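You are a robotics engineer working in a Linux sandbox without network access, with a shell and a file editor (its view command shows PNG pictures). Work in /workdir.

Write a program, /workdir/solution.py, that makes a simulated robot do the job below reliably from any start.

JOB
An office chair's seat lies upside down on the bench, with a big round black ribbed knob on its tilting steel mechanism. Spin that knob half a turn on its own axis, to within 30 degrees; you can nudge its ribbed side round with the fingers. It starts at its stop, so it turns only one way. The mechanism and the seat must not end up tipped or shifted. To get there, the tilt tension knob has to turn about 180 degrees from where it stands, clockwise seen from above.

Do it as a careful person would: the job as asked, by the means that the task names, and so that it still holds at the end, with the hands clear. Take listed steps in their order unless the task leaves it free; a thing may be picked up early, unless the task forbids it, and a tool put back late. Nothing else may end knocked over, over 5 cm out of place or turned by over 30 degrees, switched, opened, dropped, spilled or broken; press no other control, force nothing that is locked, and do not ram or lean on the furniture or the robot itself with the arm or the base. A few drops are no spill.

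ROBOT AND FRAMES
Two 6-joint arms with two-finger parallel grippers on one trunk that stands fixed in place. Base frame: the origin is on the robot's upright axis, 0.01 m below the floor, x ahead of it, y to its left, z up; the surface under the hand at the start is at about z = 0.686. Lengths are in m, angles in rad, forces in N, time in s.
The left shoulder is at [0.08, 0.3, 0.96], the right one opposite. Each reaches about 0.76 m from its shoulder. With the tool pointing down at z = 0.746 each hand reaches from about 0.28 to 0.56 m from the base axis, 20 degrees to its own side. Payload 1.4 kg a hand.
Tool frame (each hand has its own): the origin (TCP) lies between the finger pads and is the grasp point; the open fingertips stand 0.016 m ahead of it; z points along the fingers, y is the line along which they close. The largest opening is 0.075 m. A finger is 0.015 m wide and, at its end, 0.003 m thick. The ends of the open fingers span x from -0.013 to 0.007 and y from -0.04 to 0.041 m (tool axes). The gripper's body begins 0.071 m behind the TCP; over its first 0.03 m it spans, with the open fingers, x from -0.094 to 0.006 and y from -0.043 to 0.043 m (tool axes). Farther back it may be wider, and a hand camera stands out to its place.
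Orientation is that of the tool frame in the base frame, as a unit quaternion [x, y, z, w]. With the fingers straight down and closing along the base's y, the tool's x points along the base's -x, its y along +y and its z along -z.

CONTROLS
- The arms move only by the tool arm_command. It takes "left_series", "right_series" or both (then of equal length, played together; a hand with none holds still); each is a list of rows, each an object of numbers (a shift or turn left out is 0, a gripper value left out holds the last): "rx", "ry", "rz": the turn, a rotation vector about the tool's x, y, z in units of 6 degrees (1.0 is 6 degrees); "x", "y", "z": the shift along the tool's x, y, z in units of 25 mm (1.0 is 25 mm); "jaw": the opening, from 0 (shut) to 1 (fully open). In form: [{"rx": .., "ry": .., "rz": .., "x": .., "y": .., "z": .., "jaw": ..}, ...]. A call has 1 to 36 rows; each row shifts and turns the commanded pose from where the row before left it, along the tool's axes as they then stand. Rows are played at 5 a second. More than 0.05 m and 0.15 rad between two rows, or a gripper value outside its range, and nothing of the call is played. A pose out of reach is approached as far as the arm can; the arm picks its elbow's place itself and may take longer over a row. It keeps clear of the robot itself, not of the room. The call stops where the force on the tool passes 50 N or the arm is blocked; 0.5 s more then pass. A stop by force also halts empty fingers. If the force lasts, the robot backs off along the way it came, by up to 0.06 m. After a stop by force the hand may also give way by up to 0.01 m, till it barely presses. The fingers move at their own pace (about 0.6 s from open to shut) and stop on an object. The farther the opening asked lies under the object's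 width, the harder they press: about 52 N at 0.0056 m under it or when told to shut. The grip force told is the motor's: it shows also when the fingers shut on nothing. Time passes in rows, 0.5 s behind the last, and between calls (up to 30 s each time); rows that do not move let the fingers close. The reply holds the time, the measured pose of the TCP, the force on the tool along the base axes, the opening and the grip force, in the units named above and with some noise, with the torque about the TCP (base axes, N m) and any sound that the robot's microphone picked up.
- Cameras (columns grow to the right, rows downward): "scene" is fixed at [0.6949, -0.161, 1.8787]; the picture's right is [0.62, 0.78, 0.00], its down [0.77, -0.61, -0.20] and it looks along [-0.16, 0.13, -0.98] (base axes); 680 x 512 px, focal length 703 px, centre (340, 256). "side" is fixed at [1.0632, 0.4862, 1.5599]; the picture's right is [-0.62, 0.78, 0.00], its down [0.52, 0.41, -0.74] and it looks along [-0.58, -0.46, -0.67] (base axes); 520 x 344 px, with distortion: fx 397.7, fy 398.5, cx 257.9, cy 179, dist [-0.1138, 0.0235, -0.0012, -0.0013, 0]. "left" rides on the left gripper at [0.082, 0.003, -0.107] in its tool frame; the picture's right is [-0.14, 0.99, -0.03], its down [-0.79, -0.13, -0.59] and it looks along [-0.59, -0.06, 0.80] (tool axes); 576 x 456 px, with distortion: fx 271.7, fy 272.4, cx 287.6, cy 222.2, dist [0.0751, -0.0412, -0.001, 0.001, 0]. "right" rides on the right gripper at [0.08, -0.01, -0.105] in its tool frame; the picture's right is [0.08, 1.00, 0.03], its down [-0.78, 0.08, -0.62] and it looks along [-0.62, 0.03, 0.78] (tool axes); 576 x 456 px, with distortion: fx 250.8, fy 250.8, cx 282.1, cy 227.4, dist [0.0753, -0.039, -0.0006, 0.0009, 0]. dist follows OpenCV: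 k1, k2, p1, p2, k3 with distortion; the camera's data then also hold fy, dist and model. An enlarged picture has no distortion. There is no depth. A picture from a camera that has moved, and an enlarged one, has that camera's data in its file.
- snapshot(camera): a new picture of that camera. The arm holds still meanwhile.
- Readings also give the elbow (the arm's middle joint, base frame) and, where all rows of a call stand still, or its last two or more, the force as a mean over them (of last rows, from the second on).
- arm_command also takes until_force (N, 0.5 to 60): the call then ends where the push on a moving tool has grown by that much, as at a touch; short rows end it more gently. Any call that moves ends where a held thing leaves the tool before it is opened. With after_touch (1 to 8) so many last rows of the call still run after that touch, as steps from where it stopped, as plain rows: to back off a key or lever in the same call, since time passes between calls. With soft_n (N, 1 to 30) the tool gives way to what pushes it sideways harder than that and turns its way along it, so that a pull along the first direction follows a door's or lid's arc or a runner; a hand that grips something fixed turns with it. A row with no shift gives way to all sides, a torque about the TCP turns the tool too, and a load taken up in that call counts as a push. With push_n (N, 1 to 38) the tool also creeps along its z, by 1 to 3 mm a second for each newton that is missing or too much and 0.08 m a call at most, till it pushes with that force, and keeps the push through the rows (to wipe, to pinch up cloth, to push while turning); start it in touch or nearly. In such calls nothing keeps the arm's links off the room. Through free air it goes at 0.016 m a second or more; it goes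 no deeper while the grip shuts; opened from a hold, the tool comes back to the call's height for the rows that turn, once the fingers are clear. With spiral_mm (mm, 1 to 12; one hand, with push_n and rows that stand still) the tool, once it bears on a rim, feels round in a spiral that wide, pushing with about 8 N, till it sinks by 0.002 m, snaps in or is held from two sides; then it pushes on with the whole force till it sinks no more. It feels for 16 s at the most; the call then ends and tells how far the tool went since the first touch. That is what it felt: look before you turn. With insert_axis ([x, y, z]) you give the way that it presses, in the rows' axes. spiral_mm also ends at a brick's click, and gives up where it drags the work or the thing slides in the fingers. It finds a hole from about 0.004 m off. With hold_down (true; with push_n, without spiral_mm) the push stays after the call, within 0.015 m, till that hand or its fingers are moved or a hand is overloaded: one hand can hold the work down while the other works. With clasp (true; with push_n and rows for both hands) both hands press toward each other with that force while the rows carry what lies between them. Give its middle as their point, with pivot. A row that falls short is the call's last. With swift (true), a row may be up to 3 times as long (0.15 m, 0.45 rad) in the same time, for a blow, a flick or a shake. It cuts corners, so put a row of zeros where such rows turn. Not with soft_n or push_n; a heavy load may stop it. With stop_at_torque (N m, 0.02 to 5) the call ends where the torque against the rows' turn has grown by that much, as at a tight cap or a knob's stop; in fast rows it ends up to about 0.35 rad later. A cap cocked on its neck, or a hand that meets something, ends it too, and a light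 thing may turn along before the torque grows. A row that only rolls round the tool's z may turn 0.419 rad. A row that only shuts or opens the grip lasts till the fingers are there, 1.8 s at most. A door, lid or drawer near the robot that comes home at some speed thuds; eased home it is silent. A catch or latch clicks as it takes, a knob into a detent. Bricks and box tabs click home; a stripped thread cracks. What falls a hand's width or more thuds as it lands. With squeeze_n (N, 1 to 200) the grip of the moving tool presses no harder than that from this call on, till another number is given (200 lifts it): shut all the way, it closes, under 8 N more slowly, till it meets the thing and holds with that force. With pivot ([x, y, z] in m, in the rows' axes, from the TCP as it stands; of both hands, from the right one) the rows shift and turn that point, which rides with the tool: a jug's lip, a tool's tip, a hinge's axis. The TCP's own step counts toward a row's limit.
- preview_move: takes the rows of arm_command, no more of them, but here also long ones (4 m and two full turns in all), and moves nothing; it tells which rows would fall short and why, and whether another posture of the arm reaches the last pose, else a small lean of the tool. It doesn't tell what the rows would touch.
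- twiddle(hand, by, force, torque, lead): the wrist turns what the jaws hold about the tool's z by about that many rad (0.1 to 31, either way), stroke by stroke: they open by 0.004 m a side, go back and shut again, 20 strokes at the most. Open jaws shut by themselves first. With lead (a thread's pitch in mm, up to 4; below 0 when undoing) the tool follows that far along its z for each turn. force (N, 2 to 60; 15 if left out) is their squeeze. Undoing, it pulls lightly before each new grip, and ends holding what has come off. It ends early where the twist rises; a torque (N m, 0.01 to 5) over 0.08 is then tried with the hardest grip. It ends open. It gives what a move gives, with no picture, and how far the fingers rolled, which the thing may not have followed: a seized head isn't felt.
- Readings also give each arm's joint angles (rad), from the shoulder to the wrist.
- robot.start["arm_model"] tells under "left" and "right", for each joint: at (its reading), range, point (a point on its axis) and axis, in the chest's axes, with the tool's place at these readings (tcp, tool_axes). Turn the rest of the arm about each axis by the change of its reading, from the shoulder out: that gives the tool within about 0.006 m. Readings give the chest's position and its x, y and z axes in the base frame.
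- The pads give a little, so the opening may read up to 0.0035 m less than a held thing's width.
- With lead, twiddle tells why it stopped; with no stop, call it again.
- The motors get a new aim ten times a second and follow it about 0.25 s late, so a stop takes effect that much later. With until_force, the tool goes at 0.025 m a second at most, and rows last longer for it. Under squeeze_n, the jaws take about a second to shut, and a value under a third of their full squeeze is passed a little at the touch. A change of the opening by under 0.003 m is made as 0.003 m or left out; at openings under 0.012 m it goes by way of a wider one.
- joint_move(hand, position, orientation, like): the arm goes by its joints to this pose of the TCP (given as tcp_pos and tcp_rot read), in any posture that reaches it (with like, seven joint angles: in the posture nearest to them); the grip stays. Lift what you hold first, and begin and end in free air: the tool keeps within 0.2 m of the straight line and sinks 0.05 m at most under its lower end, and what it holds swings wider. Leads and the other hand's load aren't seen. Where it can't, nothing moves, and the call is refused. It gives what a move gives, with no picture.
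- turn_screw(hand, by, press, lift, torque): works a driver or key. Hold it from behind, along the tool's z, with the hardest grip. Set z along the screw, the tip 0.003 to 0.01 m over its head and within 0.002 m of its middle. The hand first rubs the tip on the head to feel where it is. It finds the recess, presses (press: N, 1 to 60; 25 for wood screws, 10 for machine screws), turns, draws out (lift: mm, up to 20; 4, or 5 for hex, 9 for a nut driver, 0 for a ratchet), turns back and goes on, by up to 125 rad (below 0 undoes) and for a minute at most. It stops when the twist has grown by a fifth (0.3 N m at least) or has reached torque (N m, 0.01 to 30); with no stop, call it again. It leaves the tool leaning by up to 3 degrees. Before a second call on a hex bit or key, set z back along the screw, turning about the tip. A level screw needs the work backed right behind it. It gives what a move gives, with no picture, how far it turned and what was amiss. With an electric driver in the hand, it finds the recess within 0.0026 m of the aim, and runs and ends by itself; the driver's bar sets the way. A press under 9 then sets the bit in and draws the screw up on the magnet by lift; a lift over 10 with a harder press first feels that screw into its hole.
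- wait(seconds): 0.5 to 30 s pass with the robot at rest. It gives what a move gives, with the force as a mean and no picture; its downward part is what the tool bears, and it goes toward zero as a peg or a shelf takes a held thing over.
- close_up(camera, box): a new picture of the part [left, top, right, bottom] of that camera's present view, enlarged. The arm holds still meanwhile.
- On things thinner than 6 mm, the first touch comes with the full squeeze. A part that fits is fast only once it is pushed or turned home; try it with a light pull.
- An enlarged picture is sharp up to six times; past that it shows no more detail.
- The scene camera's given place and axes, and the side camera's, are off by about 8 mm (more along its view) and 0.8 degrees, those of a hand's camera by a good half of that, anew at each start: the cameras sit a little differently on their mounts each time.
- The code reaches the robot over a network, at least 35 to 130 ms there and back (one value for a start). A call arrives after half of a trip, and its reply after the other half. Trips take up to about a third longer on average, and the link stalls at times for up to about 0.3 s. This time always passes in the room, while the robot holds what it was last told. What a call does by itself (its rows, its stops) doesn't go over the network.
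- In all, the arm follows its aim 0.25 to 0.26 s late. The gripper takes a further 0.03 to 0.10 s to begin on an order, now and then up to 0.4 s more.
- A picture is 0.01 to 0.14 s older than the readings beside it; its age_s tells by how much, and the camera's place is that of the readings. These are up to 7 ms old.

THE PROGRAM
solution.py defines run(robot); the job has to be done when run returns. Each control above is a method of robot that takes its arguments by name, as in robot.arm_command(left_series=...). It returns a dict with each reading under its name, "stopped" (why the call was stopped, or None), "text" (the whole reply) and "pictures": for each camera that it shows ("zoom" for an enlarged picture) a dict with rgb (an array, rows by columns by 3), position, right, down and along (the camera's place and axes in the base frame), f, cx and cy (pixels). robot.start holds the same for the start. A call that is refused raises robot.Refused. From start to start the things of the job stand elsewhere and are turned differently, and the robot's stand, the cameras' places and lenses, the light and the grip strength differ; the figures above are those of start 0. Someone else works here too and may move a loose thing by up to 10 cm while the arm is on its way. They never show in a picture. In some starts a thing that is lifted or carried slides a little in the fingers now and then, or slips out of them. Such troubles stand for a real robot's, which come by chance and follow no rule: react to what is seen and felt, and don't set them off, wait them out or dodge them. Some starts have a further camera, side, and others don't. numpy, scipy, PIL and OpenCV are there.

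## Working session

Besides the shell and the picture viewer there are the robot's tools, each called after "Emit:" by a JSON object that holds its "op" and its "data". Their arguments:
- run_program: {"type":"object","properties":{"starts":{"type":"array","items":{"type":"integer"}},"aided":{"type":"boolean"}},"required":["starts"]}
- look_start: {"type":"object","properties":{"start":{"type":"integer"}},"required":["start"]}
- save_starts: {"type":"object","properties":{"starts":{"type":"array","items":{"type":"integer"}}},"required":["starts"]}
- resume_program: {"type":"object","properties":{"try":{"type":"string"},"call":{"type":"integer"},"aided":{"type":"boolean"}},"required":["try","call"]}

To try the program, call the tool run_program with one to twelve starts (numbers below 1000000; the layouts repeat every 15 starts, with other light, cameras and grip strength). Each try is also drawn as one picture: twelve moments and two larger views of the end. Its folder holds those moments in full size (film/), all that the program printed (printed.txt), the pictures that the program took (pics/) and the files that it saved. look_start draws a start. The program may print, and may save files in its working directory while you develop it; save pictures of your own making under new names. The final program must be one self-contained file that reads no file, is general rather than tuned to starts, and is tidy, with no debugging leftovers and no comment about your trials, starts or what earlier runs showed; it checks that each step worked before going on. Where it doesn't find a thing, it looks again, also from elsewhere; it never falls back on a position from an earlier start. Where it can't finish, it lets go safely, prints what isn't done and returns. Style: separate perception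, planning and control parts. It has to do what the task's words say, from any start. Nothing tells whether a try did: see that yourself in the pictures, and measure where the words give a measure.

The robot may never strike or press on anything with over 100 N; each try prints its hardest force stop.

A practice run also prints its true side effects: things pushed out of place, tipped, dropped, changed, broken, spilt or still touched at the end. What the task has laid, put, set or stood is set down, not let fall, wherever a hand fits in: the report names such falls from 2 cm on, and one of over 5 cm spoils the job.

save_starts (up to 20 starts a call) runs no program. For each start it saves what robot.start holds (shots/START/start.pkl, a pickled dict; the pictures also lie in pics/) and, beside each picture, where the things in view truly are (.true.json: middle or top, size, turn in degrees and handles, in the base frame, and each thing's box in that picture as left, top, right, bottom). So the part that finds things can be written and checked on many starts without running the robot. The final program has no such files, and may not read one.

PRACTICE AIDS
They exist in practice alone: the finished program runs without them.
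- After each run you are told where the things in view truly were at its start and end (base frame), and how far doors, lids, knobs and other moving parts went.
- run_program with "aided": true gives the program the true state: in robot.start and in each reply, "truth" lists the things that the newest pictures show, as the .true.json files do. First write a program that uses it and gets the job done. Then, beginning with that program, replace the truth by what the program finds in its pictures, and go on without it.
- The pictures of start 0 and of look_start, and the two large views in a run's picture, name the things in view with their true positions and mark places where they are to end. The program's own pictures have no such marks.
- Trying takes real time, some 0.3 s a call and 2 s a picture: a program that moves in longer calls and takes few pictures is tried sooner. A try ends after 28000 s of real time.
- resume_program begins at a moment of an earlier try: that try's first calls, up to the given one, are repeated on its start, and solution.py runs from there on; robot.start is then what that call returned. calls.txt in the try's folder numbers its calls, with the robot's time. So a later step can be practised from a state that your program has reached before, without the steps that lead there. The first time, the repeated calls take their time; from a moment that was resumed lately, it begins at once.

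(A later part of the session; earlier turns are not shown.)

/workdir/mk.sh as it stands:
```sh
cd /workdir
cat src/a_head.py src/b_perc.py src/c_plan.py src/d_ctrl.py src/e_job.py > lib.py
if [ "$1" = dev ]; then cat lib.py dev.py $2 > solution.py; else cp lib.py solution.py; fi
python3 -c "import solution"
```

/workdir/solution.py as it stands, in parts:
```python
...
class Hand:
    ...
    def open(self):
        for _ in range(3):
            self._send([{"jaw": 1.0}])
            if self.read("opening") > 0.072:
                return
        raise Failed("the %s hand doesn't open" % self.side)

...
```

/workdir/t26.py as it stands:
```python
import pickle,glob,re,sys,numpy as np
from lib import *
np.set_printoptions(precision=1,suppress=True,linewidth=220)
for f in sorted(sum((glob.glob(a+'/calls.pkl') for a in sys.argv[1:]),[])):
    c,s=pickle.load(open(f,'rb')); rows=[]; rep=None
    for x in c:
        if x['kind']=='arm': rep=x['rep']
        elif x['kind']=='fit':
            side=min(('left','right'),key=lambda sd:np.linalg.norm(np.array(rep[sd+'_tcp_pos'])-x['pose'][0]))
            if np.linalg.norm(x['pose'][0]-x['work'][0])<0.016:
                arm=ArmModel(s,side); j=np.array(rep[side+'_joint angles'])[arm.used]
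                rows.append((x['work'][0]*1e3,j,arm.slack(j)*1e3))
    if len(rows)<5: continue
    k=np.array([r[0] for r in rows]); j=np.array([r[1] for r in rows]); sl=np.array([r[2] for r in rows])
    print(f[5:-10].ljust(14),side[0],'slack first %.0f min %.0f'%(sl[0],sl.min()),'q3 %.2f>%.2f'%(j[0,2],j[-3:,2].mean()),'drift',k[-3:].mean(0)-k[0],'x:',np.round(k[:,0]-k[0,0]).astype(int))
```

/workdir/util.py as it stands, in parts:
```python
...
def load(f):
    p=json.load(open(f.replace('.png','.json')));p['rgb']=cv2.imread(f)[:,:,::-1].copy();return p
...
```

```bash
cd /workdir && sh mk.sh && python3 t26.py 'runs/024*'; grep "next grip" runs/024_start666/log.txt | awk '{printf "%s ",$4}'; echo; python3 - <<'E'
import pickle,glob
for f in sorted(glob.glob('runs/024*/calls.pkl')):
    c,s=pickle.load(open(f,'rb')); print(f,sum('out of reach' in x['rep']['text'] for x in c if x['kind']=='arm'),'calls fell short')
E
grep -n -i -E "truth|pickle|open\(['\"]|debug" solution.py; awk 'length>120' solution.py; python3 -m pyflakes solution.py 2>&1 | head; wc -l solution.py; cp solution.py final_v25.py
```

```text
024_start541   r slack first 3 min 0 q3 0.53>0.33 drift [ 7.4 -1.1  0.5] x: [ 0  6  5  6  5  5  6 -3  2  4  4  6  5  6  6  6  6  6  6  6  6  8  5  7  6  7  6  6  6  6  7  7  6  6  7  7  7  8  6  8  7  6  8  8  8  8  7  7  8  8  8  6]
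024_start586   r slack first 9 min 0 q3 0.76>0.33 drift [14.1 -5.2  1.4] x: [ 0  4  6  9 13 12 13 13 13 12 13 13 13 13 13 14 14 13 13 14 14 14]
024_start666   r slack first 5 min 0 q3 0.64>0.78 drift [-3.2  2.9 -0.3] x: [ 0  8 10 10 10  8  4 -1 -2 -2 -3 -3 -3 -3 -3 -3 -3 -3]
271.0 269.5 268.0 268.0 268.0 268.0 268.0 268.0 268.0 268.0 268.0 268.0 
runs/024_start541/calls.pkl 8 calls fell short
runs/024_start586/calls.pkl 0 calls fell short
runs/024_start666/calls.pkl 2 calls fell short
python3.13: No module named pyflakes
965 solution.py
```

Emit:
{"op": "run_program", "data": {"starts": [1501,1506,1509,1513,1517,1519,1520,1522,1523,1527,1531,1536]}}

```text
start 1501: the program ran to its end; ended at 162 s after 78 calls; force stops 0; side effects: none; picture: runs/025_start1501/film.png
truly, at the start (base frame, m): tilt tension knob middle [0.614, -0.026, 0.794], turned to 0.0 degrees (shut 0.0, open 720.0); chair seat middle [0.567, 0.001, 0.686], turned 60.0 degrees; gas lift outer tube middle [0.542, 0.015, 1.011], slid to -0.0 (shut 0.0, open 0.093); gas lift middle [0.542, 0.015, 0.841], turned 44.0 degrees; machine screw middle [0.543, -0.077, 0.72], turned -130.0 degrees; tilt housing middle [0.578, -0.006, 0.744], turned to -0.0 degrees (shut 0.0, open 10.0); chair tilt mechanism middle [0.562, 0.003, 0.734], turned 60.0 degrees
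truly, at the end (base frame, m): tilt tension knob middle [0.613, -0.027, 0.793], turned to 181.1 degrees (shut 0.0, open 720.0); chair seat middle [0.567, 0.001, 0.686], turned 60.0 degrees; gas lift outer tube middle [0.542, 0.015, 1.011], slid to -0.0 (shut 0.0, open 0.093); gas lift middle [0.542, 0.015, 0.841], turned 44.0 degrees; tilt housing middle [0.577, -0.006, 0.744], turned to -0.0 degrees (shut 0.0, open 10.0); chair tilt mechanism middle [0.561, 0.003, 0.734], turned 60.0 degrees; machine screw middle [0.543, -0.076, 0.72], turned -130.0 degrees
truly, parts that move: tilt tension knob turns from 0 (shut) to 720 (open) degrees: 0 at the start, 0 to 181.1 on the way, 181.1 at the end; gas lift outer tube slides from 0 (shut) to 93 (open) mm: -0 at the start, -0 to -0 on the way, -0 at the end; tilt housing turns from 0 (shut) to 10 (open) degrees: -0 at the start, -0 to -0 on the way, -0 at the end; seat height lever turns from 0 (shut) to 9 (open) degrees: -0 at the start, -0 to -0 on the way, -0 at the end
The knob is turned by 180 degrees clockwise. The mechanism stayed in place.

start 1506: the program ran to its end; ended at 157 s after 73 calls; force stops 0; side effects: none; picture: runs/025_start1506/film.png
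truly, at the start (base frame, m): tilt tension knob middle [0.581, 0.108, 0.79], turned to 0.0 degrees (shut 0.0, open 720.0); chair seat middle [0.531, 0.131, 0.682], turned 66.0 degrees; gas lift outer tube middle [0.506, 0.141, 1.005], slid to -0.0 (shut 0.0, open 0.093); gas lift middle [0.506, 0.141, 0.837], turned 50.0 degrees; tilt housing middle [0.543, 0.125, 0.74], turned to -0.0 degrees (shut 0.0, open 10.0); chair tilt mechanism middle [0.526, 0.132, 0.73], turned 66.0 degrees; machine screw middle [0.516, 0.051, 0.716], turned -125.0 degrees; seat height lever middle [0.589, 0.316, 0.754], turned to -0.0 degrees (shut 0.0, open 9.0)
truly, at the end (base frame, m): tilt tension knob middle [0.581, 0.107, 0.789], turned to 181.1 degrees (shut 0.0, open 720.0); chair seat middle [0.531, 0.131, 0.682], turned 66.0 degrees; gas lift outer tube middle [0.506, 0.141, 1.005], slid to -0.0 (shut 0.0, open 0.093); gas lift middle [0.506, 0.141, 0.837], turned 50.0 degrees; tilt housing middle [0.543, 0.124, 0.74], turned to -0.0 degrees (shut 0.0, open 10.0); chair tilt mechanism middle [0.526, 0.132, 0.73], turned 66.0 degrees; machine screw middle [0.516, 0.051, 0.716], turned -125.0 degrees; seat height lever middle [0.589, 0.316, 0.754], turned to -0.0 degrees (shut 0.0, open 9.0)
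truly, parts that move: tilt tension knob turns from 0 (shut) to 720 (open) degrees: 0 at the start, 0 to 181.1 on the way, 181.1 at the end; gas lift outer tube slides from 0 (shut) to 93 (open) mm: -0 at the start, -0 to -0 on the way, -0 at the end; tilt housing turns from 0 (shut) to 10 (open) degrees: -0 at the start, -0 to -0 on the way, -0 at the end; seat height lever turns from 0 (shut) to 9 (open) degrees: -0 at the start, -0 to -0 on the way, -0 at the end
The knob is turned by 181 degrees clockwise. The mechanism stayed in place.

start 1509: the program ran to its end; ended at 166 s after 75 calls; force stops 0; side effects: none; picture: runs/025_start1509/film.png
truly, at the start (base frame, m): tilt tension knob middle [0.668, 0.009, 0.914], turned to 0.0 degrees (shut 0.0, open 720.0); chair seat middle [0.615, 0.043, 0.79], turned 58.0 degrees; left-hand loop armrest middle [0.527, -0.504, 0.806], turned -116.0 degrees; machine screw middle [0.505, -0.469, 0.749], turned -150.0 degrees; machine screw middle [0.496, -0.494, 0.749], turned 98.0 degrees; machine screw middle [0.473, -0.531, 0.749], turned 68.0 degrees; right-hand loop armrest middle [0.487, -0.539, 0.791], turned -119.0 degrees; machine screw middle [0.52, -0.53, 0.749], turned -12.0 degrees; seat height lever middle [0.71, 0.245, 0.873], turned to -0.0 degrees (shut 0.0, open 9.0); gas lift middle [0.588, 0.059, 0.968], turned 42.0 degrees; machine screw middle [0.585, -0.046, 0.829], turned -146.0 degrees; chair tilt mechanism middle [0.61, 0.046, 0.845], turned 58.0 degrees; tilt housing middle [0.628, 0.034, 0.857], turned to -0.0 degrees (shut 0.0, open 10.0); long cross-head screwdriver middle [0.783, 0.073, 0.837], turned 134.0 degrees; gas lift outer tube middle [0.588, 0.059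, 1.161], slid to -0.0 (shut 0.0, open 0.107); machine screw middle [0.742, 0.027, 0.835], turned 58.0 degrees
truly, at the end (base frame, m): tilt tension knob middle [0.668, 0.009, 0.913], turned to 177.8 degrees (shut 0.0, open 720.0); chair seat middle [0.615, 0.043, 0.79], turned 58.0 degrees; seat height lever middle [0.711, 0.244, 0.873], turned to -0.0 degrees (shut 0.0, open 9.0); gas lift middle [0.589, 0.059, 0.968], turned 42.0 degrees; chair tilt mechanism middle [0.61, 0.045, 0.845], turned 58.0 degrees; tilt housing middle [0.628, 0.034, 0.857], turned to -0.0 degrees (shut 0.0, open 10.0); long cross-head screwdriver middle [0.783, 0.073, 0.837], turned 134.0 degrees; machine screw middle [0.585, -0.046, 0.829], turned -146.0 degrees; left-hand loop armrest middle [0.527, -0.504, 0.806], turned -116.0 degrees; gas lift outer tube middle [0.589, 0.059, 1.161], slid to -0.0 (shut 0.0, open 0.107); machine screw middle [0.505, -0.469, 0.749], turned -150.0 degrees; machine screw middle [0.496, -0.494, 0.749], turned 98.0 degrees; right-hand loop armrest middle [0.487, -0.539, 0.791], turned -119.0 degrees; machine screw middle [0.742, 0.027, 0.835], turned 58.0 degrees; machine screw middle [0.473, -0.531, 0.749], turned 68.0 degrees
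truly, parts that move: tilt tension knob turns from 0 (shut) to 720 (open) degrees: 0 at the start, 0 to 177.8 on the way, 177.8 at the end; seat height lever turns from 0 (shut) to 9 (open) degrees: -0 at the start, -0 to -0 on the way, -0 at the end; tilt housing turns from 0 (shut) to 10 (open) degrees: -0 at the start, -0 to -0 on the way, -0 at the end; gas lift outer tube slides from 0 (shut) to 107 (open) mm: -0 at the start, -0 to -0 on the way, -0 at the end
The knob is turned by 178 degrees clockwise. The mechanism stayed in place.

start 1513: the program ran to its end; ended at 153 s after 73 calls; force stops 0; side effects: none; picture: runs/025_start1513/film.png
truly, at the start (base frame, m): tilt tension knob middle [0.628, -0.062, 0.801], turned to 0.0 degrees (shut 0.0, open 720.0); chair seat middle [0.582, -0.033, 0.693], turned 58.0 degrees; left-hand loop armrest middle [0.507, -0.513, 0.707], turned -116.0 degrees; machine screw middle [0.556, -0.11, 0.727], turned -132.0 degrees; machine screw middle [0.489, -0.482, 0.657], turned -144.0 degrees; machine screw middle [0.479, -0.505, 0.657], turned 99.0 degrees; small trim screw middle [0.526, -0.487, 0.655], turned -93.0 degrees; gas lift middle [0.558, -0.019, 0.849], turned 42.0 degrees; right-hand loop armrest middle [0.467, -0.535, 0.693], turned -120.0 degrees; seat height lever middle [0.664, 0.145, 0.765], turned to -0.0 degrees (shut 0.0, open 9.0); machine screw middle [0.46, -0.538, 0.657], turned 69.0 degrees; machine screw middle [0.501, -0.537, 0.657], turned -11.0 degrees; gas lift outer tube middle [0.558, -0.019, 1.019], slid to -0.0 (shut 0.0, open 0.094); tilt housing middle [0.593, -0.04, 0.752], turned to -0.0 degrees (shut 0.0, open 10.0); chair tilt mechanism middle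 [0.577, -0.031, 0.741], turned 58.0 degrees; small trim screw middle [0.483, -0.58, 0.655], turned -163.0 degrees
truly, at the end (base frame, m): tilt tension knob middle [0.628, -0.063, 0.801], turned to 180.6 degrees (shut 0.0, open 720.0); chair seat middle [0.582, -0.033, 0.693], turned 58.0 degrees; seat height lever middle [0.664, 0.144, 0.765], turned to -0.0 degrees (shut 0.0, open 9.0); gas lift middle [0.558, -0.019, 0.849], turned 42.0 degrees; gas lift outer tube middle [0.558, -0.019, 1.019], slid to -0.0 (shut 0.0, open 0.094); chair tilt mechanism middle [0.577, -0.031, 0.741], turned 58.0 degrees; tilt housing middle [0.593, -0.041, 0.752], turned to -0.0 degrees (shut 0.0, open 10.0); long cross-head screwdriver middle [0.729, -0.006, 0.734], turned 134.0 degrees
truly, parts that move: tilt tension knob turns from 0 (shut) to 720 (open) degrees: 0 at the start, 0 to 180.6 on the way, 180.6 at the end; seat height lever turns from 0 (shut) to 9 (open) degrees: -0 at the start, -0 to -0 on the way, -0 at the end; gas lift outer tube slides from 0 (shut) to 94 (open) mm: -0 at the start, -0 to -0 on the way, -0 at the end; tilt housing turns from 0 (shut) to 10 (open) degrees: -0 at the start, -0 to -0 on the way, -0 at the end
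The knob is turned by 180 degrees clockwise. The mechanism stayed in place.

start 1517: the program ran to its end; ended at 157 s after 73 calls; force stops 0; side effects: none; picture: runs/025_start1517/film.png
truly, at the start (base frame, m): tilt tension knob middle [0.67, 0.019, 0.887], turned to 0.0 degrees (shut 0.0, open 720.0); chair seat middle [0.62, 0.052, 0.768], turned 57.0 degrees; left-hand loop armrest middle [0.53, -0.474, 0.783], turned -117.0 degrees; machine screw middle [0.51, -0.44, 0.729], turned -150.0 degrees; machine screw middle [0.5, -0.464, 0.729], turned 98.0 degrees; machine screw middle [0.478, -0.5, 0.729], turned 68.0 degrees; right-hand loop armrest middle [0.492, -0.507, 0.768], turned -119.0 degrees; machine screw middle [0.523, -0.499, 0.729], turned -12.0 degrees; gas lift middle [0.594, 0.068, 0.939], turned 41.0 degrees; seat height lever middle [0.714, 0.246, 0.847], turned to -0.0 degrees (shut 0.0, open 9.0); machine screw middle [0.59, -0.033, 0.806], turned -141.0 degrees; chair tilt mechanism middle [0.615, 0.055, 0.821], turned 57.0 degrees; tilt housing middle [0.632, 0.044, 0.832], turned to -0.0 degrees (shut 0.0, open 10.0); gas lift outer tube middle [0.594, 0.068, 1.125], slid to -0.0 (shut 0.0, open 0.103); long cross-head screwdriver middle [0.782, 0.079, 0.813], turned 133.0 degrees; machine screw middle [0.742, 0.035, 0.811], turned 57.0 degrees
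truly, at the end (base frame, m): tilt tension knob middle [0.67, 0.019, 0.886], turned to 183.1 degrees (shut 0.0, open 720.0); chair seat middle [0.62, 0.052, 0.768], turned 57.0 degrees; gas lift middle [0.594, 0.068, 0.939], turned 41.0 degrees; seat height lever middle [0.714, 0.246, 0.847], turned to -0.0 degrees (shut 0.0, open 9.0); chair tilt mechanism middle [0.615, 0.055, 0.821], turned 57.0 degrees; tilt housing middle [0.632, 0.044, 0.832], turned to -0.0 degrees (shut 0.0, open 10.0); gas lift outer tube middle [0.594, 0.068, 1.125], slid to -0.0 (shut 0.0, open 0.103); machine screw middle [0.59, -0.033, 0.806], turned -141.0 degrees; long cross-head screwdriver middle [0.782, 0.079, 0.813], turned 133.0 degrees; left-hand loop armrest middle [0.53, -0.474, 0.783], turned -117.0 degrees; machine screw middle [0.51, -0.44, 0.729], turned -150.0 degrees; right-hand loop armrest middle [0.492, -0.507, 0.768], turned -119.0 degrees; machine screw middle [0.5, -0.464, 0.729], turned 98.0 degrees; machine screw middle [0.742, 0.035, 0.811], turned 57.0 degrees; machine screw middle [0.478, -0.5, 0.729], turned 68.0 degrees
truly, parts that move: tilt tension knob turns from 0 (shut) to 720 (open) degrees: 0 at the start, 0 to 183.1 on the way, 183.1 at the end; seat height lever turns from 0 (shut) to 9 (open) degrees: -0 at the start, -0 to -0 on the way, -0 at the end; tilt housing turns from 0 (shut) to 10 (open) degrees: -0 at the start, -0 to -0 on the way, -0 at the end; gas lift outer tube slides from 0 (shut) to 103 (open) mm: -0 at the start, -0 to -0 on the way, -0 at the end
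The knob is turned by 184 degrees clockwise. The mechanism stayed in place.

start 1519: the program ran to its end; ended at 158 s after 73 calls; force stops 0; side effects: none; picture: runs/025_start1519/film.png
truly, at the start (base frame, m): tilt tension knob middle [0.651, -0.036, 0.898], turned to 0.0 degrees (shut 0.0, open 720.0); chair seat middle [0.6, -0.001, 0.778], turned 57.0 degrees; left-hand loop armrest middle [0.503, -0.534, 0.793], turned -118.0 degrees; machine screw middle [0.482, -0.5, 0.738], turned -151.0 degrees; machine screw middle [0.472, -0.524, 0.738], turned 97.0 degrees; machine screw middle [0.569, -0.087, 0.816], turned -142.0 degrees; machine screw middle [0.45, -0.56, 0.738], turned 67.0 degrees; right-hand loop armrest middle [0.463, -0.568, 0.778], turned -120.0 degrees; machine screw middle [0.495, -0.56, 0.738], turned -13.0 degrees; seat height lever middle [0.698, 0.194, 0.858], turned to -0.0 degrees (shut 0.0, open 9.0); gas lift middle [0.574, 0.015, 0.951], turned 41.0 degrees; tilt housing middle [0.612, -0.01, 0.843], turned to -0.0 degrees (shut 0.0, open 10.0); chair tilt mechanism middle [0.595, 0.001, 0.831], turned 57.0 degrees; long cross-head screwdriver middle [0.765, 0.024, 0.824], turned 132.0 degrees; gas lift outer tube middle [0.574, 0.015, 1.14], slid to -0.0 (shut 0.0, open 0.104); machine screw middle [0.724, -0.02, 0.822], turned 57.0 degrees
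truly, at the end (base frame, m): tilt tension knob middle [0.651, -0.036, 0.898], turned to 180.9 degrees (shut 0.0, open 720.0); chair seat middle [0.6, -0.001, 0.778], turned 57.0 degrees; seat height lever middle [0.698, 0.194, 0.858], turned to -0.0 degrees (shut 0.0, open 9.0); gas lift middle [0.574, 0.015, 0.951], turned 41.0 degrees; chair tilt mechanism middle [0.595, 0.001, 0.831], turned 57.0 degrees; tilt housing middle [0.612, -0.01, 0.843], turned to -0.0 degrees (shut 0.0, open 10.0); long cross-head screwdriver middle [0.765, 0.024, 0.824], turned 132.0 degrees; gas lift outer tube middle [0.574, 0.015, 1.14], slid to -0.0 (shut 0.0, open 0.104); left-hand loop armrest middle [0.503, -0.534, 0.793], turned -118.0 degrees; machine screw middle [0.569, -0.087, 0.816], turned -142.0 degrees; machine screw middle [0.482, -0.5, 0.738], turned -151.0 degrees; machine screw middle [0.472, -0.524, 0.738], turned 97.0 degrees
truly, parts that move: tilt tension knob turns from 0 (shut) to 720 (open) degrees: 0 at the start, 0 to 180.9 on the way, 180.9 at the end; seat height lever turns from 0 (shut) to 9 (open) degrees: -0 at the start, -0 to -0 on the way, -0 at the end; tilt housing turns from 0 (shut) to 10 (open) degrees: -0 at the start, -0 to -0 on the way, -0 at the end; gas lift outer tube slides from 0 (shut) to 104 (open) mm: -0 at the start, -0 to -0 on the way, -0 at the end
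The knob is turned by 180 degrees clockwise. The mechanism stayed in place.

start 1520: the program ran to its end; ended at 168 s after 77 calls; force stops 0; side effects: none; picture: runs/025_start1520/film.png
truly, at the start (base frame, m): tilt tension knob middle [0.562, 0.079, 0.786], turned to 0.0 degrees (shut 0.0, open 720.0); chair seat middle [0.513, 0.1, 0.679], turned 67.0 degrees; gas lift outer tube middle [0.487, 0.111, 1.0], slid to -0.0 (shut 0.0, open 0.092); gas lift middle [0.487, 0.111, 0.833], turned 51.0 degrees; seat height lever middle [0.566, 0.286, 0.751], turned to -0.0 degrees (shut 0.0, open 9.0); tilt housing middle [0.524, 0.095, 0.737], turned to -0.0 degrees (shut 0.0, open 10.0); chair tilt mechanism middle [0.508, 0.102, 0.727], turned 67.0 degrees; machine screw middle [0.499, 0.021, 0.713], turned -123.0 degrees; long cross-head screwdriver middle [0.652, 0.149, 0.72], turned 143.0 degrees; machine screw middle [0.623, 0.104, 0.718], turned 67.0 degrees
truly, at the end (base frame, m): tilt tension knob middle [0.561, 0.078, 0.785], turned to 179.3 degrees (shut 0.0, open 720.0); chair seat middle [0.513, 0.1, 0.679], turned 67.0 degrees; gas lift outer tube middle [0.487, 0.11, 1.0], slid to -0.0 (shut 0.0, open 0.092); gas lift middle [0.487, 0.11, 0.833], turned 51.0 degrees; seat height lever middle [0.567, 0.285, 0.751], turned to -0.0 degrees (shut 0.0, open 9.0); tilt housing middle [0.524, 0.094, 0.737], turned to -0.0 degrees (shut 0.0, open 10.0); chair tilt mechanism middle [0.507, 0.101, 0.727], turned 67.0 degrees; machine screw middle [0.499, 0.021, 0.713], turned -123.0 degrees; long cross-head screwdriver middle [0.652, 0.149, 0.72], turned 143.0 degrees; machine screw middle [0.623, 0.104, 0.718], turned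 67.0 degrees
truly, parts that move: tilt tension knob turns from 0 (shut) to 720 (open) degrees: 0 at the start, 0 to 179.3 on the way, 179.3 at the end; gas lift outer tube slides from 0 (shut) to 92 (open) mm: -0 at the start, -0 to -0 on the way, -0 at the end; seat height lever turns from 0 (shut) to 9 (open) degrees: -0 at the start, -0 to -0 on the way, -0 at the end; tilt housing turns from 0 (shut) to 10 (open) degrees: -0 at the start, -0 to -0 on the way, -0 at the end
The knob is turned by 178 degrees clockwise. The mechanism stayed in place.

start 1522: the program ran to its end; ended at 157 s after 73 calls; force stops 0; side effects: none; picture: runs/025_start1522/film.png
truly, at the start (base frame, m): tilt tension knob middle [0.549, -0.01, 0.907], turned to 0.0 degrees (shut 0.0, open 720.0); chair seat middle [0.59, -0.057, 0.784], turned -139.0 degrees; seat height lever middle [0.441, -0.223, 0.866], turned to -0.0 degrees (shut 0.0, open 9.0); long cross-head screwdriver middle [0.42, -0.037, 0.831], turned -63.0 degrees; castor wheel middle [0.295, 0.564, 0.848], turned to 0.0 degrees (shut 0.0, open 360.0); chair castor middle [0.311, 0.572, 0.825], turned 128.0 degrees; castor wheel middle [0.323, 0.586, 0.848], turned to 0.0 degrees (shut 0.0, open 360.0); flat washer middle [0.46, 0.554, 0.739], turned 142.0 degrees; flat washer middle [0.409, 0.564, 0.739], turned 143.0 degrees; machine screw middle [0.473, -0.005, 0.829], turned -139.0 degrees; tilt housing middle [0.58, -0.045, 0.851], turned to -0.0 degrees (shut 0.0, open 10.0); chair tilt mechanism middle [0.594, -0.061, 0.839], turned -139.0 degrees; gas lift middle [0.611, -0.08, 0.961], turned -155.0 degrees; flat washer middle [0.388, 0.62, 0.739], turned -174.0 degrees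; machine screw middle [0.644, 0.019, 0.823], turned 23.0 degrees; castor wheel middle [0.486, 0.656, 0.782], turned to -0.0 degrees (shut 0.0, open 360.0)
truly, at the end (base frame, m): tilt tension knob middle [0.55, -0.009, 0.907], turned to 181.2 degrees (shut 0.0, open 720.0); chair seat middle [0.59, -0.057, 0.784], turned -139.0 degrees; seat height lever middle [0.44, -0.222, 0.866], turned to -0.0 degrees (shut 0.0, open 9.0); long cross-head screwdriver middle [0.42, -0.037, 0.831], turned -63.0 degrees; machine screw middle [0.473, -0.005, 0.829], turned -139.0 degrees; tilt housing middle [0.58, -0.044, 0.851], turned to -0.0 degrees (shut 0.0, open 10.0); gas lift middle [0.611, -0.08, 0.961], turned -155.0 degrees; chair tilt mechanism middle [0.594, -0.06, 0.839], turned -139.0 degrees; chair castor middle [0.311, 0.572, 0.825], turned 128.0 degrees; castor wheel middle [0.323, 0.586, 0.848], turned to 0.0 degrees (shut 0.0, open 360.0); machine screw middle [0.644, 0.019, 0.823], turned 23.0 degrees; gas lift outer tube middle [0.611, -0.08, 1.155], slid to -0.0 (shut 0.0, open 0.107)
truly, parts that move: tilt tension knob turns from 0 (shut) to 720 (open) degrees: 0 at the start, 0 to 181.2 on the way, 181.2 at the end; seat height lever turns from 0 (shut) to 9 (open) degrees: -0 at the start, -0 to -0 on the way, -0 at the end; castor wheel turns from 0 (shut) to 360 (open) degrees: 0 at the start, 0 to 0 on the way, 0 at the end; castor wheel turns from 0 (shut) to 360 (open) degrees: 0 at the start, 0 to 0 on the way, 0 at the end; tilt housing turns from 0 (shut) to 10 (open) degrees: -0 at the start, -0 to -0 on the way, -0 at the end; castor wheel turns from 0 (shut) to 360 (open) degrees: -0 at the start, -0 to -0 on the way, -0 at the end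; gas lift outer tube slides from 0 (shut) to 107 (open) mm: -0 at the start, -0 to -0 on the way, -0 at the end; castor wheel turns from 0 (shut) to 360 (open) degrees: 0 at the start, 0 to 0 on the way, 0 at the end
The knob is turned by 182 degrees clockwise. The mechanism stayed in place.

start 1523: the program ran to its end; ended at 162 s after 75 calls; force stops 0; side effects: none; picture: runs/025_start1523/film.png
truly, at the start (base frame, m): tilt tension knob middle [0.664, -0.051, 0.897], turned to 0.0 degrees (shut 0.0, open 720.0); chair seat middle [0.613, -0.017, 0.776], turned 58.0 degrees; left-hand loop armrest middle [0.525, -0.551, 0.791], turned -117.0 degrees; machine screw middle [0.583, -0.103, 0.814], turned -133.0 degrees; machine screw middle [0.472, -0.578, 0.736], turned 68.0 degrees; right-hand loop armrest middle [0.486, -0.585, 0.776], turned -119.0 degrees; machine screw middle [0.517, -0.577, 0.736], turned -12.0 degrees; seat height lever middle [0.707, 0.179, 0.857], turned to -0.0 degrees (shut 0.0, open 9.0); tilt housing middle [0.625, -0.026, 0.841], turned to -0.0 degrees (shut 0.0, open 10.0); gas lift middle [0.587, -0.001, 0.949], turned 42.0 degrees; chair tilt mechanism middle [0.608, -0.015, 0.83], turned 58.0 degrees; long cross-head screwdriver middle [0.778, 0.011, 0.822], turned 133.0 degrees; gas lift outer tube middle [0.587, -0.001, 1.138], slid to -0.0 (shut 0.0, open 0.104); machine screw middle [0.737, -0.034, 0.82], turned 58.0 degrees
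truly, at the end (base frame, m): tilt tension knob middle [0.664, -0.051, 0.896], turned to 182.9 degrees (shut 0.0, open 720.0); chair seat middle [0.613, -0.017, 0.776], turned 58.0 degrees; seat height lever middle [0.707, 0.179, 0.857], turned to -0.0 degrees (shut 0.0, open 9.0); gas lift middle [0.587, -0.001, 0.949], turned 41.0 degrees; chair tilt mechanism middle [0.608, -0.015, 0.83], turned 57.0 degrees; gas lift outer tube middle [0.587, -0.001, 1.138], slid to -0.0 (shut 0.0, open 0.104); tilt housing middle [0.625, -0.026, 0.841], turned to -0.0 degrees (shut 0.0, open 10.0); long cross-head screwdriver middle [0.778, 0.011, 0.822], turned 133.0 degrees; machine screw middle [0.583, -0.103, 0.814], turned -133.0 degrees; left-hand loop armrest middle [0.525, -0.551, 0.791], turned -117.0 degrees
truly, parts that move: tilt tension knob turns from 0 (shut) to 720 (open) degrees: 0 at the start, 0 to 182.9 on the way, 182.9 at the end; seat height lever turns from 0 (shut) to 9 (open) degrees: -0 at the start, -0 to -0 on the way, -0 at the end; tilt housing turns from 0 (shut) to 10 (open) degrees: -0 at the start, -0 to -0 on the way, -0 at the end; gas lift outer tube slides from 0 (shut) to 104 (open) mm: -0 at the start, -0 to -0 on the way, -0 at the end
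The knob is turned by 183 degrees clockwise. The mechanism stayed in place.

start 1527: the program ran to its end; ended at 150 s after 68 calls; force stops 0; side effects: none; picture: runs/025_start1527/film.png
truly, at the start (base frame, m): tilt tension knob middle [0.591, 0.035, 0.8], turned to 0.0 degrees (shut 0.0, open 720.0); chair seat middle [0.541, 0.056, 0.692], turned 67.0 degrees; left-hand loop armrest middle [0.533, -0.436, 0.706], turned -108.0 degrees; machine screw middle [0.518, -0.399, 0.657], turned -141.0 degrees; machine screw middle [0.514, -0.422, 0.657], turned 108.0 degrees; gas lift outer tube middle [0.516, 0.067, 1.015], slid to -0.0 (shut 0.0, open 0.093); right-hand loop armrest middle [0.513, -0.462, 0.693], turned -109.0 degrees; machine screw middle [0.5, -0.457, 0.657], turned 78.0 degrees; machine screw middle [0.539, -0.45, 0.657], turned -2.0 degrees; gas lift middle [0.516, 0.067, 0.847], turned 51.0 degrees; machine screw middle [0.528, -0.023, 0.726], turned -123.0 degrees; tilt housing middle [0.553, 0.051, 0.75], turned to -0.0 degrees (shut 0.0, open 10.0); chair tilt mechanism middle [0.536, 0.058, 0.74], turned 67.0 degrees; blue rag middle [0.272, -0.643, 0.655], its own corners [[0.283, -0.749, 0.655], [0.375, -0.635, 0.655], [0.263, -0.542, 0.656], [0.171, -0.656, 0.655]], 100% lying open
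truly, at the end (base frame, m): tilt tension knob middle [0.59, 0.034, 0.799], turned to 179.1 degrees (shut 0.0, open 720.0); chair seat middle [0.541, 0.056, 0.692], turned 67.0 degrees; gas lift outer tube middle [0.515, 0.066, 1.015], slid to -0.0 (shut 0.0, open 0.093); gas lift middle [0.515, 0.066, 0.847], turned 51.0 degrees; tilt housing middle [0.553, 0.05, 0.75], turned to -0.0 degrees (shut 0.0, open 10.0); chair tilt mechanism middle [0.536, 0.057, 0.74], turned 67.0 degrees; machine screw middle [0.528, -0.023, 0.726], turned -123.0 degrees
truly, parts that move: tilt tension knob turns from 0 (shut) to 720 (open) degrees: 0 at the start, 0 to 179.1 on the way, 179.1 at the end; gas lift outer tube slides from 0 (shut) to 93 (open) mm: -0 at the start, -0 to -0 on the way, -0 at the end; tilt housing turns from 0 (shut) to 10 (open) degrees: -0 at the start, -0 to -0 on the way, -0 at the end; seat height lever turns from 0 (shut) to 9 (open) degrees: -0 at the start, -0 to -0 on the way, -0 at the end
The knob is turned by 179 degrees clockwise. The mechanism stayed in place.

start 1531: the program ran to its end; ended at 156 s after 73 calls; force stops 0; side effects: none; picture: runs/025_start1531/film.png
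truly, at the start (base frame, m): tilt tension knob middle [0.614, -0.026, 0.794], turned to 0.0 degrees (shut 0.0, open 720.0); chair seat middle [0.567, 0.001, 0.686], turned 60.0 degrees; gas lift outer tube middle [0.542, 0.015, 1.011], slid to -0.0 (shut 0.0, open 0.093); gas lift middle [0.542, 0.015, 0.841], turned 44.0 degrees; machine screw middle [0.543, -0.077, 0.72], turned -130.0 degrees; tilt housing middle [0.578, -0.006, 0.744], turned to -0.0 degrees (shut 0.0, open 10.0); chair tilt mechanism middle [0.562, 0.003, 0.734], turned 60.0 degrees
truly, at the end (base frame, m): tilt tension knob middle [0.614, -0.026, 0.793], turned to 176.9 degrees (shut 0.0, open 720.0); chair seat middle [0.567, 0.001, 0.686], turned 60.0 degrees; gas lift outer tube middle [0.542, 0.015, 1.011], slid to -0.0 (shut 0.0, open 0.093); gas lift middle [0.542, 0.015, 0.841], turned 44.0 degrees; tilt housing middle [0.578, -0.006, 0.744], turned to -0.0 degrees (shut 0.0, open 10.0)
truly, parts that move: tilt tension knob turns from 0 (shut) to 720 (open) degrees: 0 at the start, 0 to 176.9 on the way, 176.9 at the end; gas lift outer tube slides from 0 (shut) to 93 (open) mm: -0 at the start, -0 to -0 on the way, -0 at the end; tilt housing turns from 0 (shut) to 10 (open) degrees: -0 at the start, -0 to -0 on the way, -0 at the end; seat height lever turns from 0 (shut) to 9 (open) degrees: -0 at the start, -0 to -0 on the way, -0 at the end
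The knob is turned by 174 degrees clockwise. The mechanism stayed in place.

start 1536: the program ran to its end; ended at 161 s after 75 calls; force stops 0; side effects: none; picture: runs/025_start1536/film.png
truly, at the start (base frame, m): tilt tension knob middle [0.581, 0.108, 0.79], turned to 0.0 degrees (shut 0.0, open 720.0); chair seat middle [0.531, 0.13, 0.682], turned 66.0 degrees; gas lift outer tube middle [0.506, 0.141, 1.005], slid to -0.0 (shut 0.0, open 0.093); gas lift middle [0.506, 0.141, 0.837], turned 50.0 degrees; tilt housing middle [0.543, 0.124, 0.74], turned to -0.0 degrees (shut 0.0, open 10.0); chair tilt mechanism middle [0.527, 0.132, 0.73], turned 66.0 degrees; machine screw middle [0.516, 0.051, 0.716], turned -125.0 degrees; seat height lever middle [0.589, 0.316, 0.754], turned to -0.0 degrees (shut 0.0, open 9.0)
truly, at the end (base frame, m): tilt tension knob middle [0.581, 0.108, 0.789], turned to 179.4 degrees (shut 0.0, open 720.0); chair seat middle [0.531, 0.13, 0.682], turned 66.0 degrees; gas lift outer tube middle [0.507, 0.141, 1.005], slid to -0.0 (shut 0.0, open 0.093); gas lift middle [0.507, 0.141, 0.837], turned 50.0 degrees; tilt housing middle [0.544, 0.124, 0.74], turned to -0.0 degrees (shut 0.0, open 10.0); chair tilt mechanism middle [0.527, 0.132, 0.73], turned 66.0 degrees; machine screw middle [0.516, 0.051, 0.716], turned -125.0 degrees; seat height lever middle [0.59, 0.316, 0.754], turned to -0.0 degrees (shut 0.0, open 9.0)
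truly, parts that move: tilt tension knob turns from 0 (shut) to 720 (open) degrees: 0 at the start, 0 to 179.4 on the way, 179.4 at the end; gas lift outer tube slides from 0 (shut) to 93 (open) mm: -0 at the start, -0 to -0 on the way, -0 at the end; tilt housing turns from 0 (shut) to 10 (open) degrees: -0 at the start, -0 to -0 on the way, -0 at the end; seat height lever turns from 0 (shut) to 9 (open) degrees: -0 at the start, -0 to -0 on the way, -0 at the end
The knob is turned by 178 degrees clockwise. The mechanism stayed in place.
```

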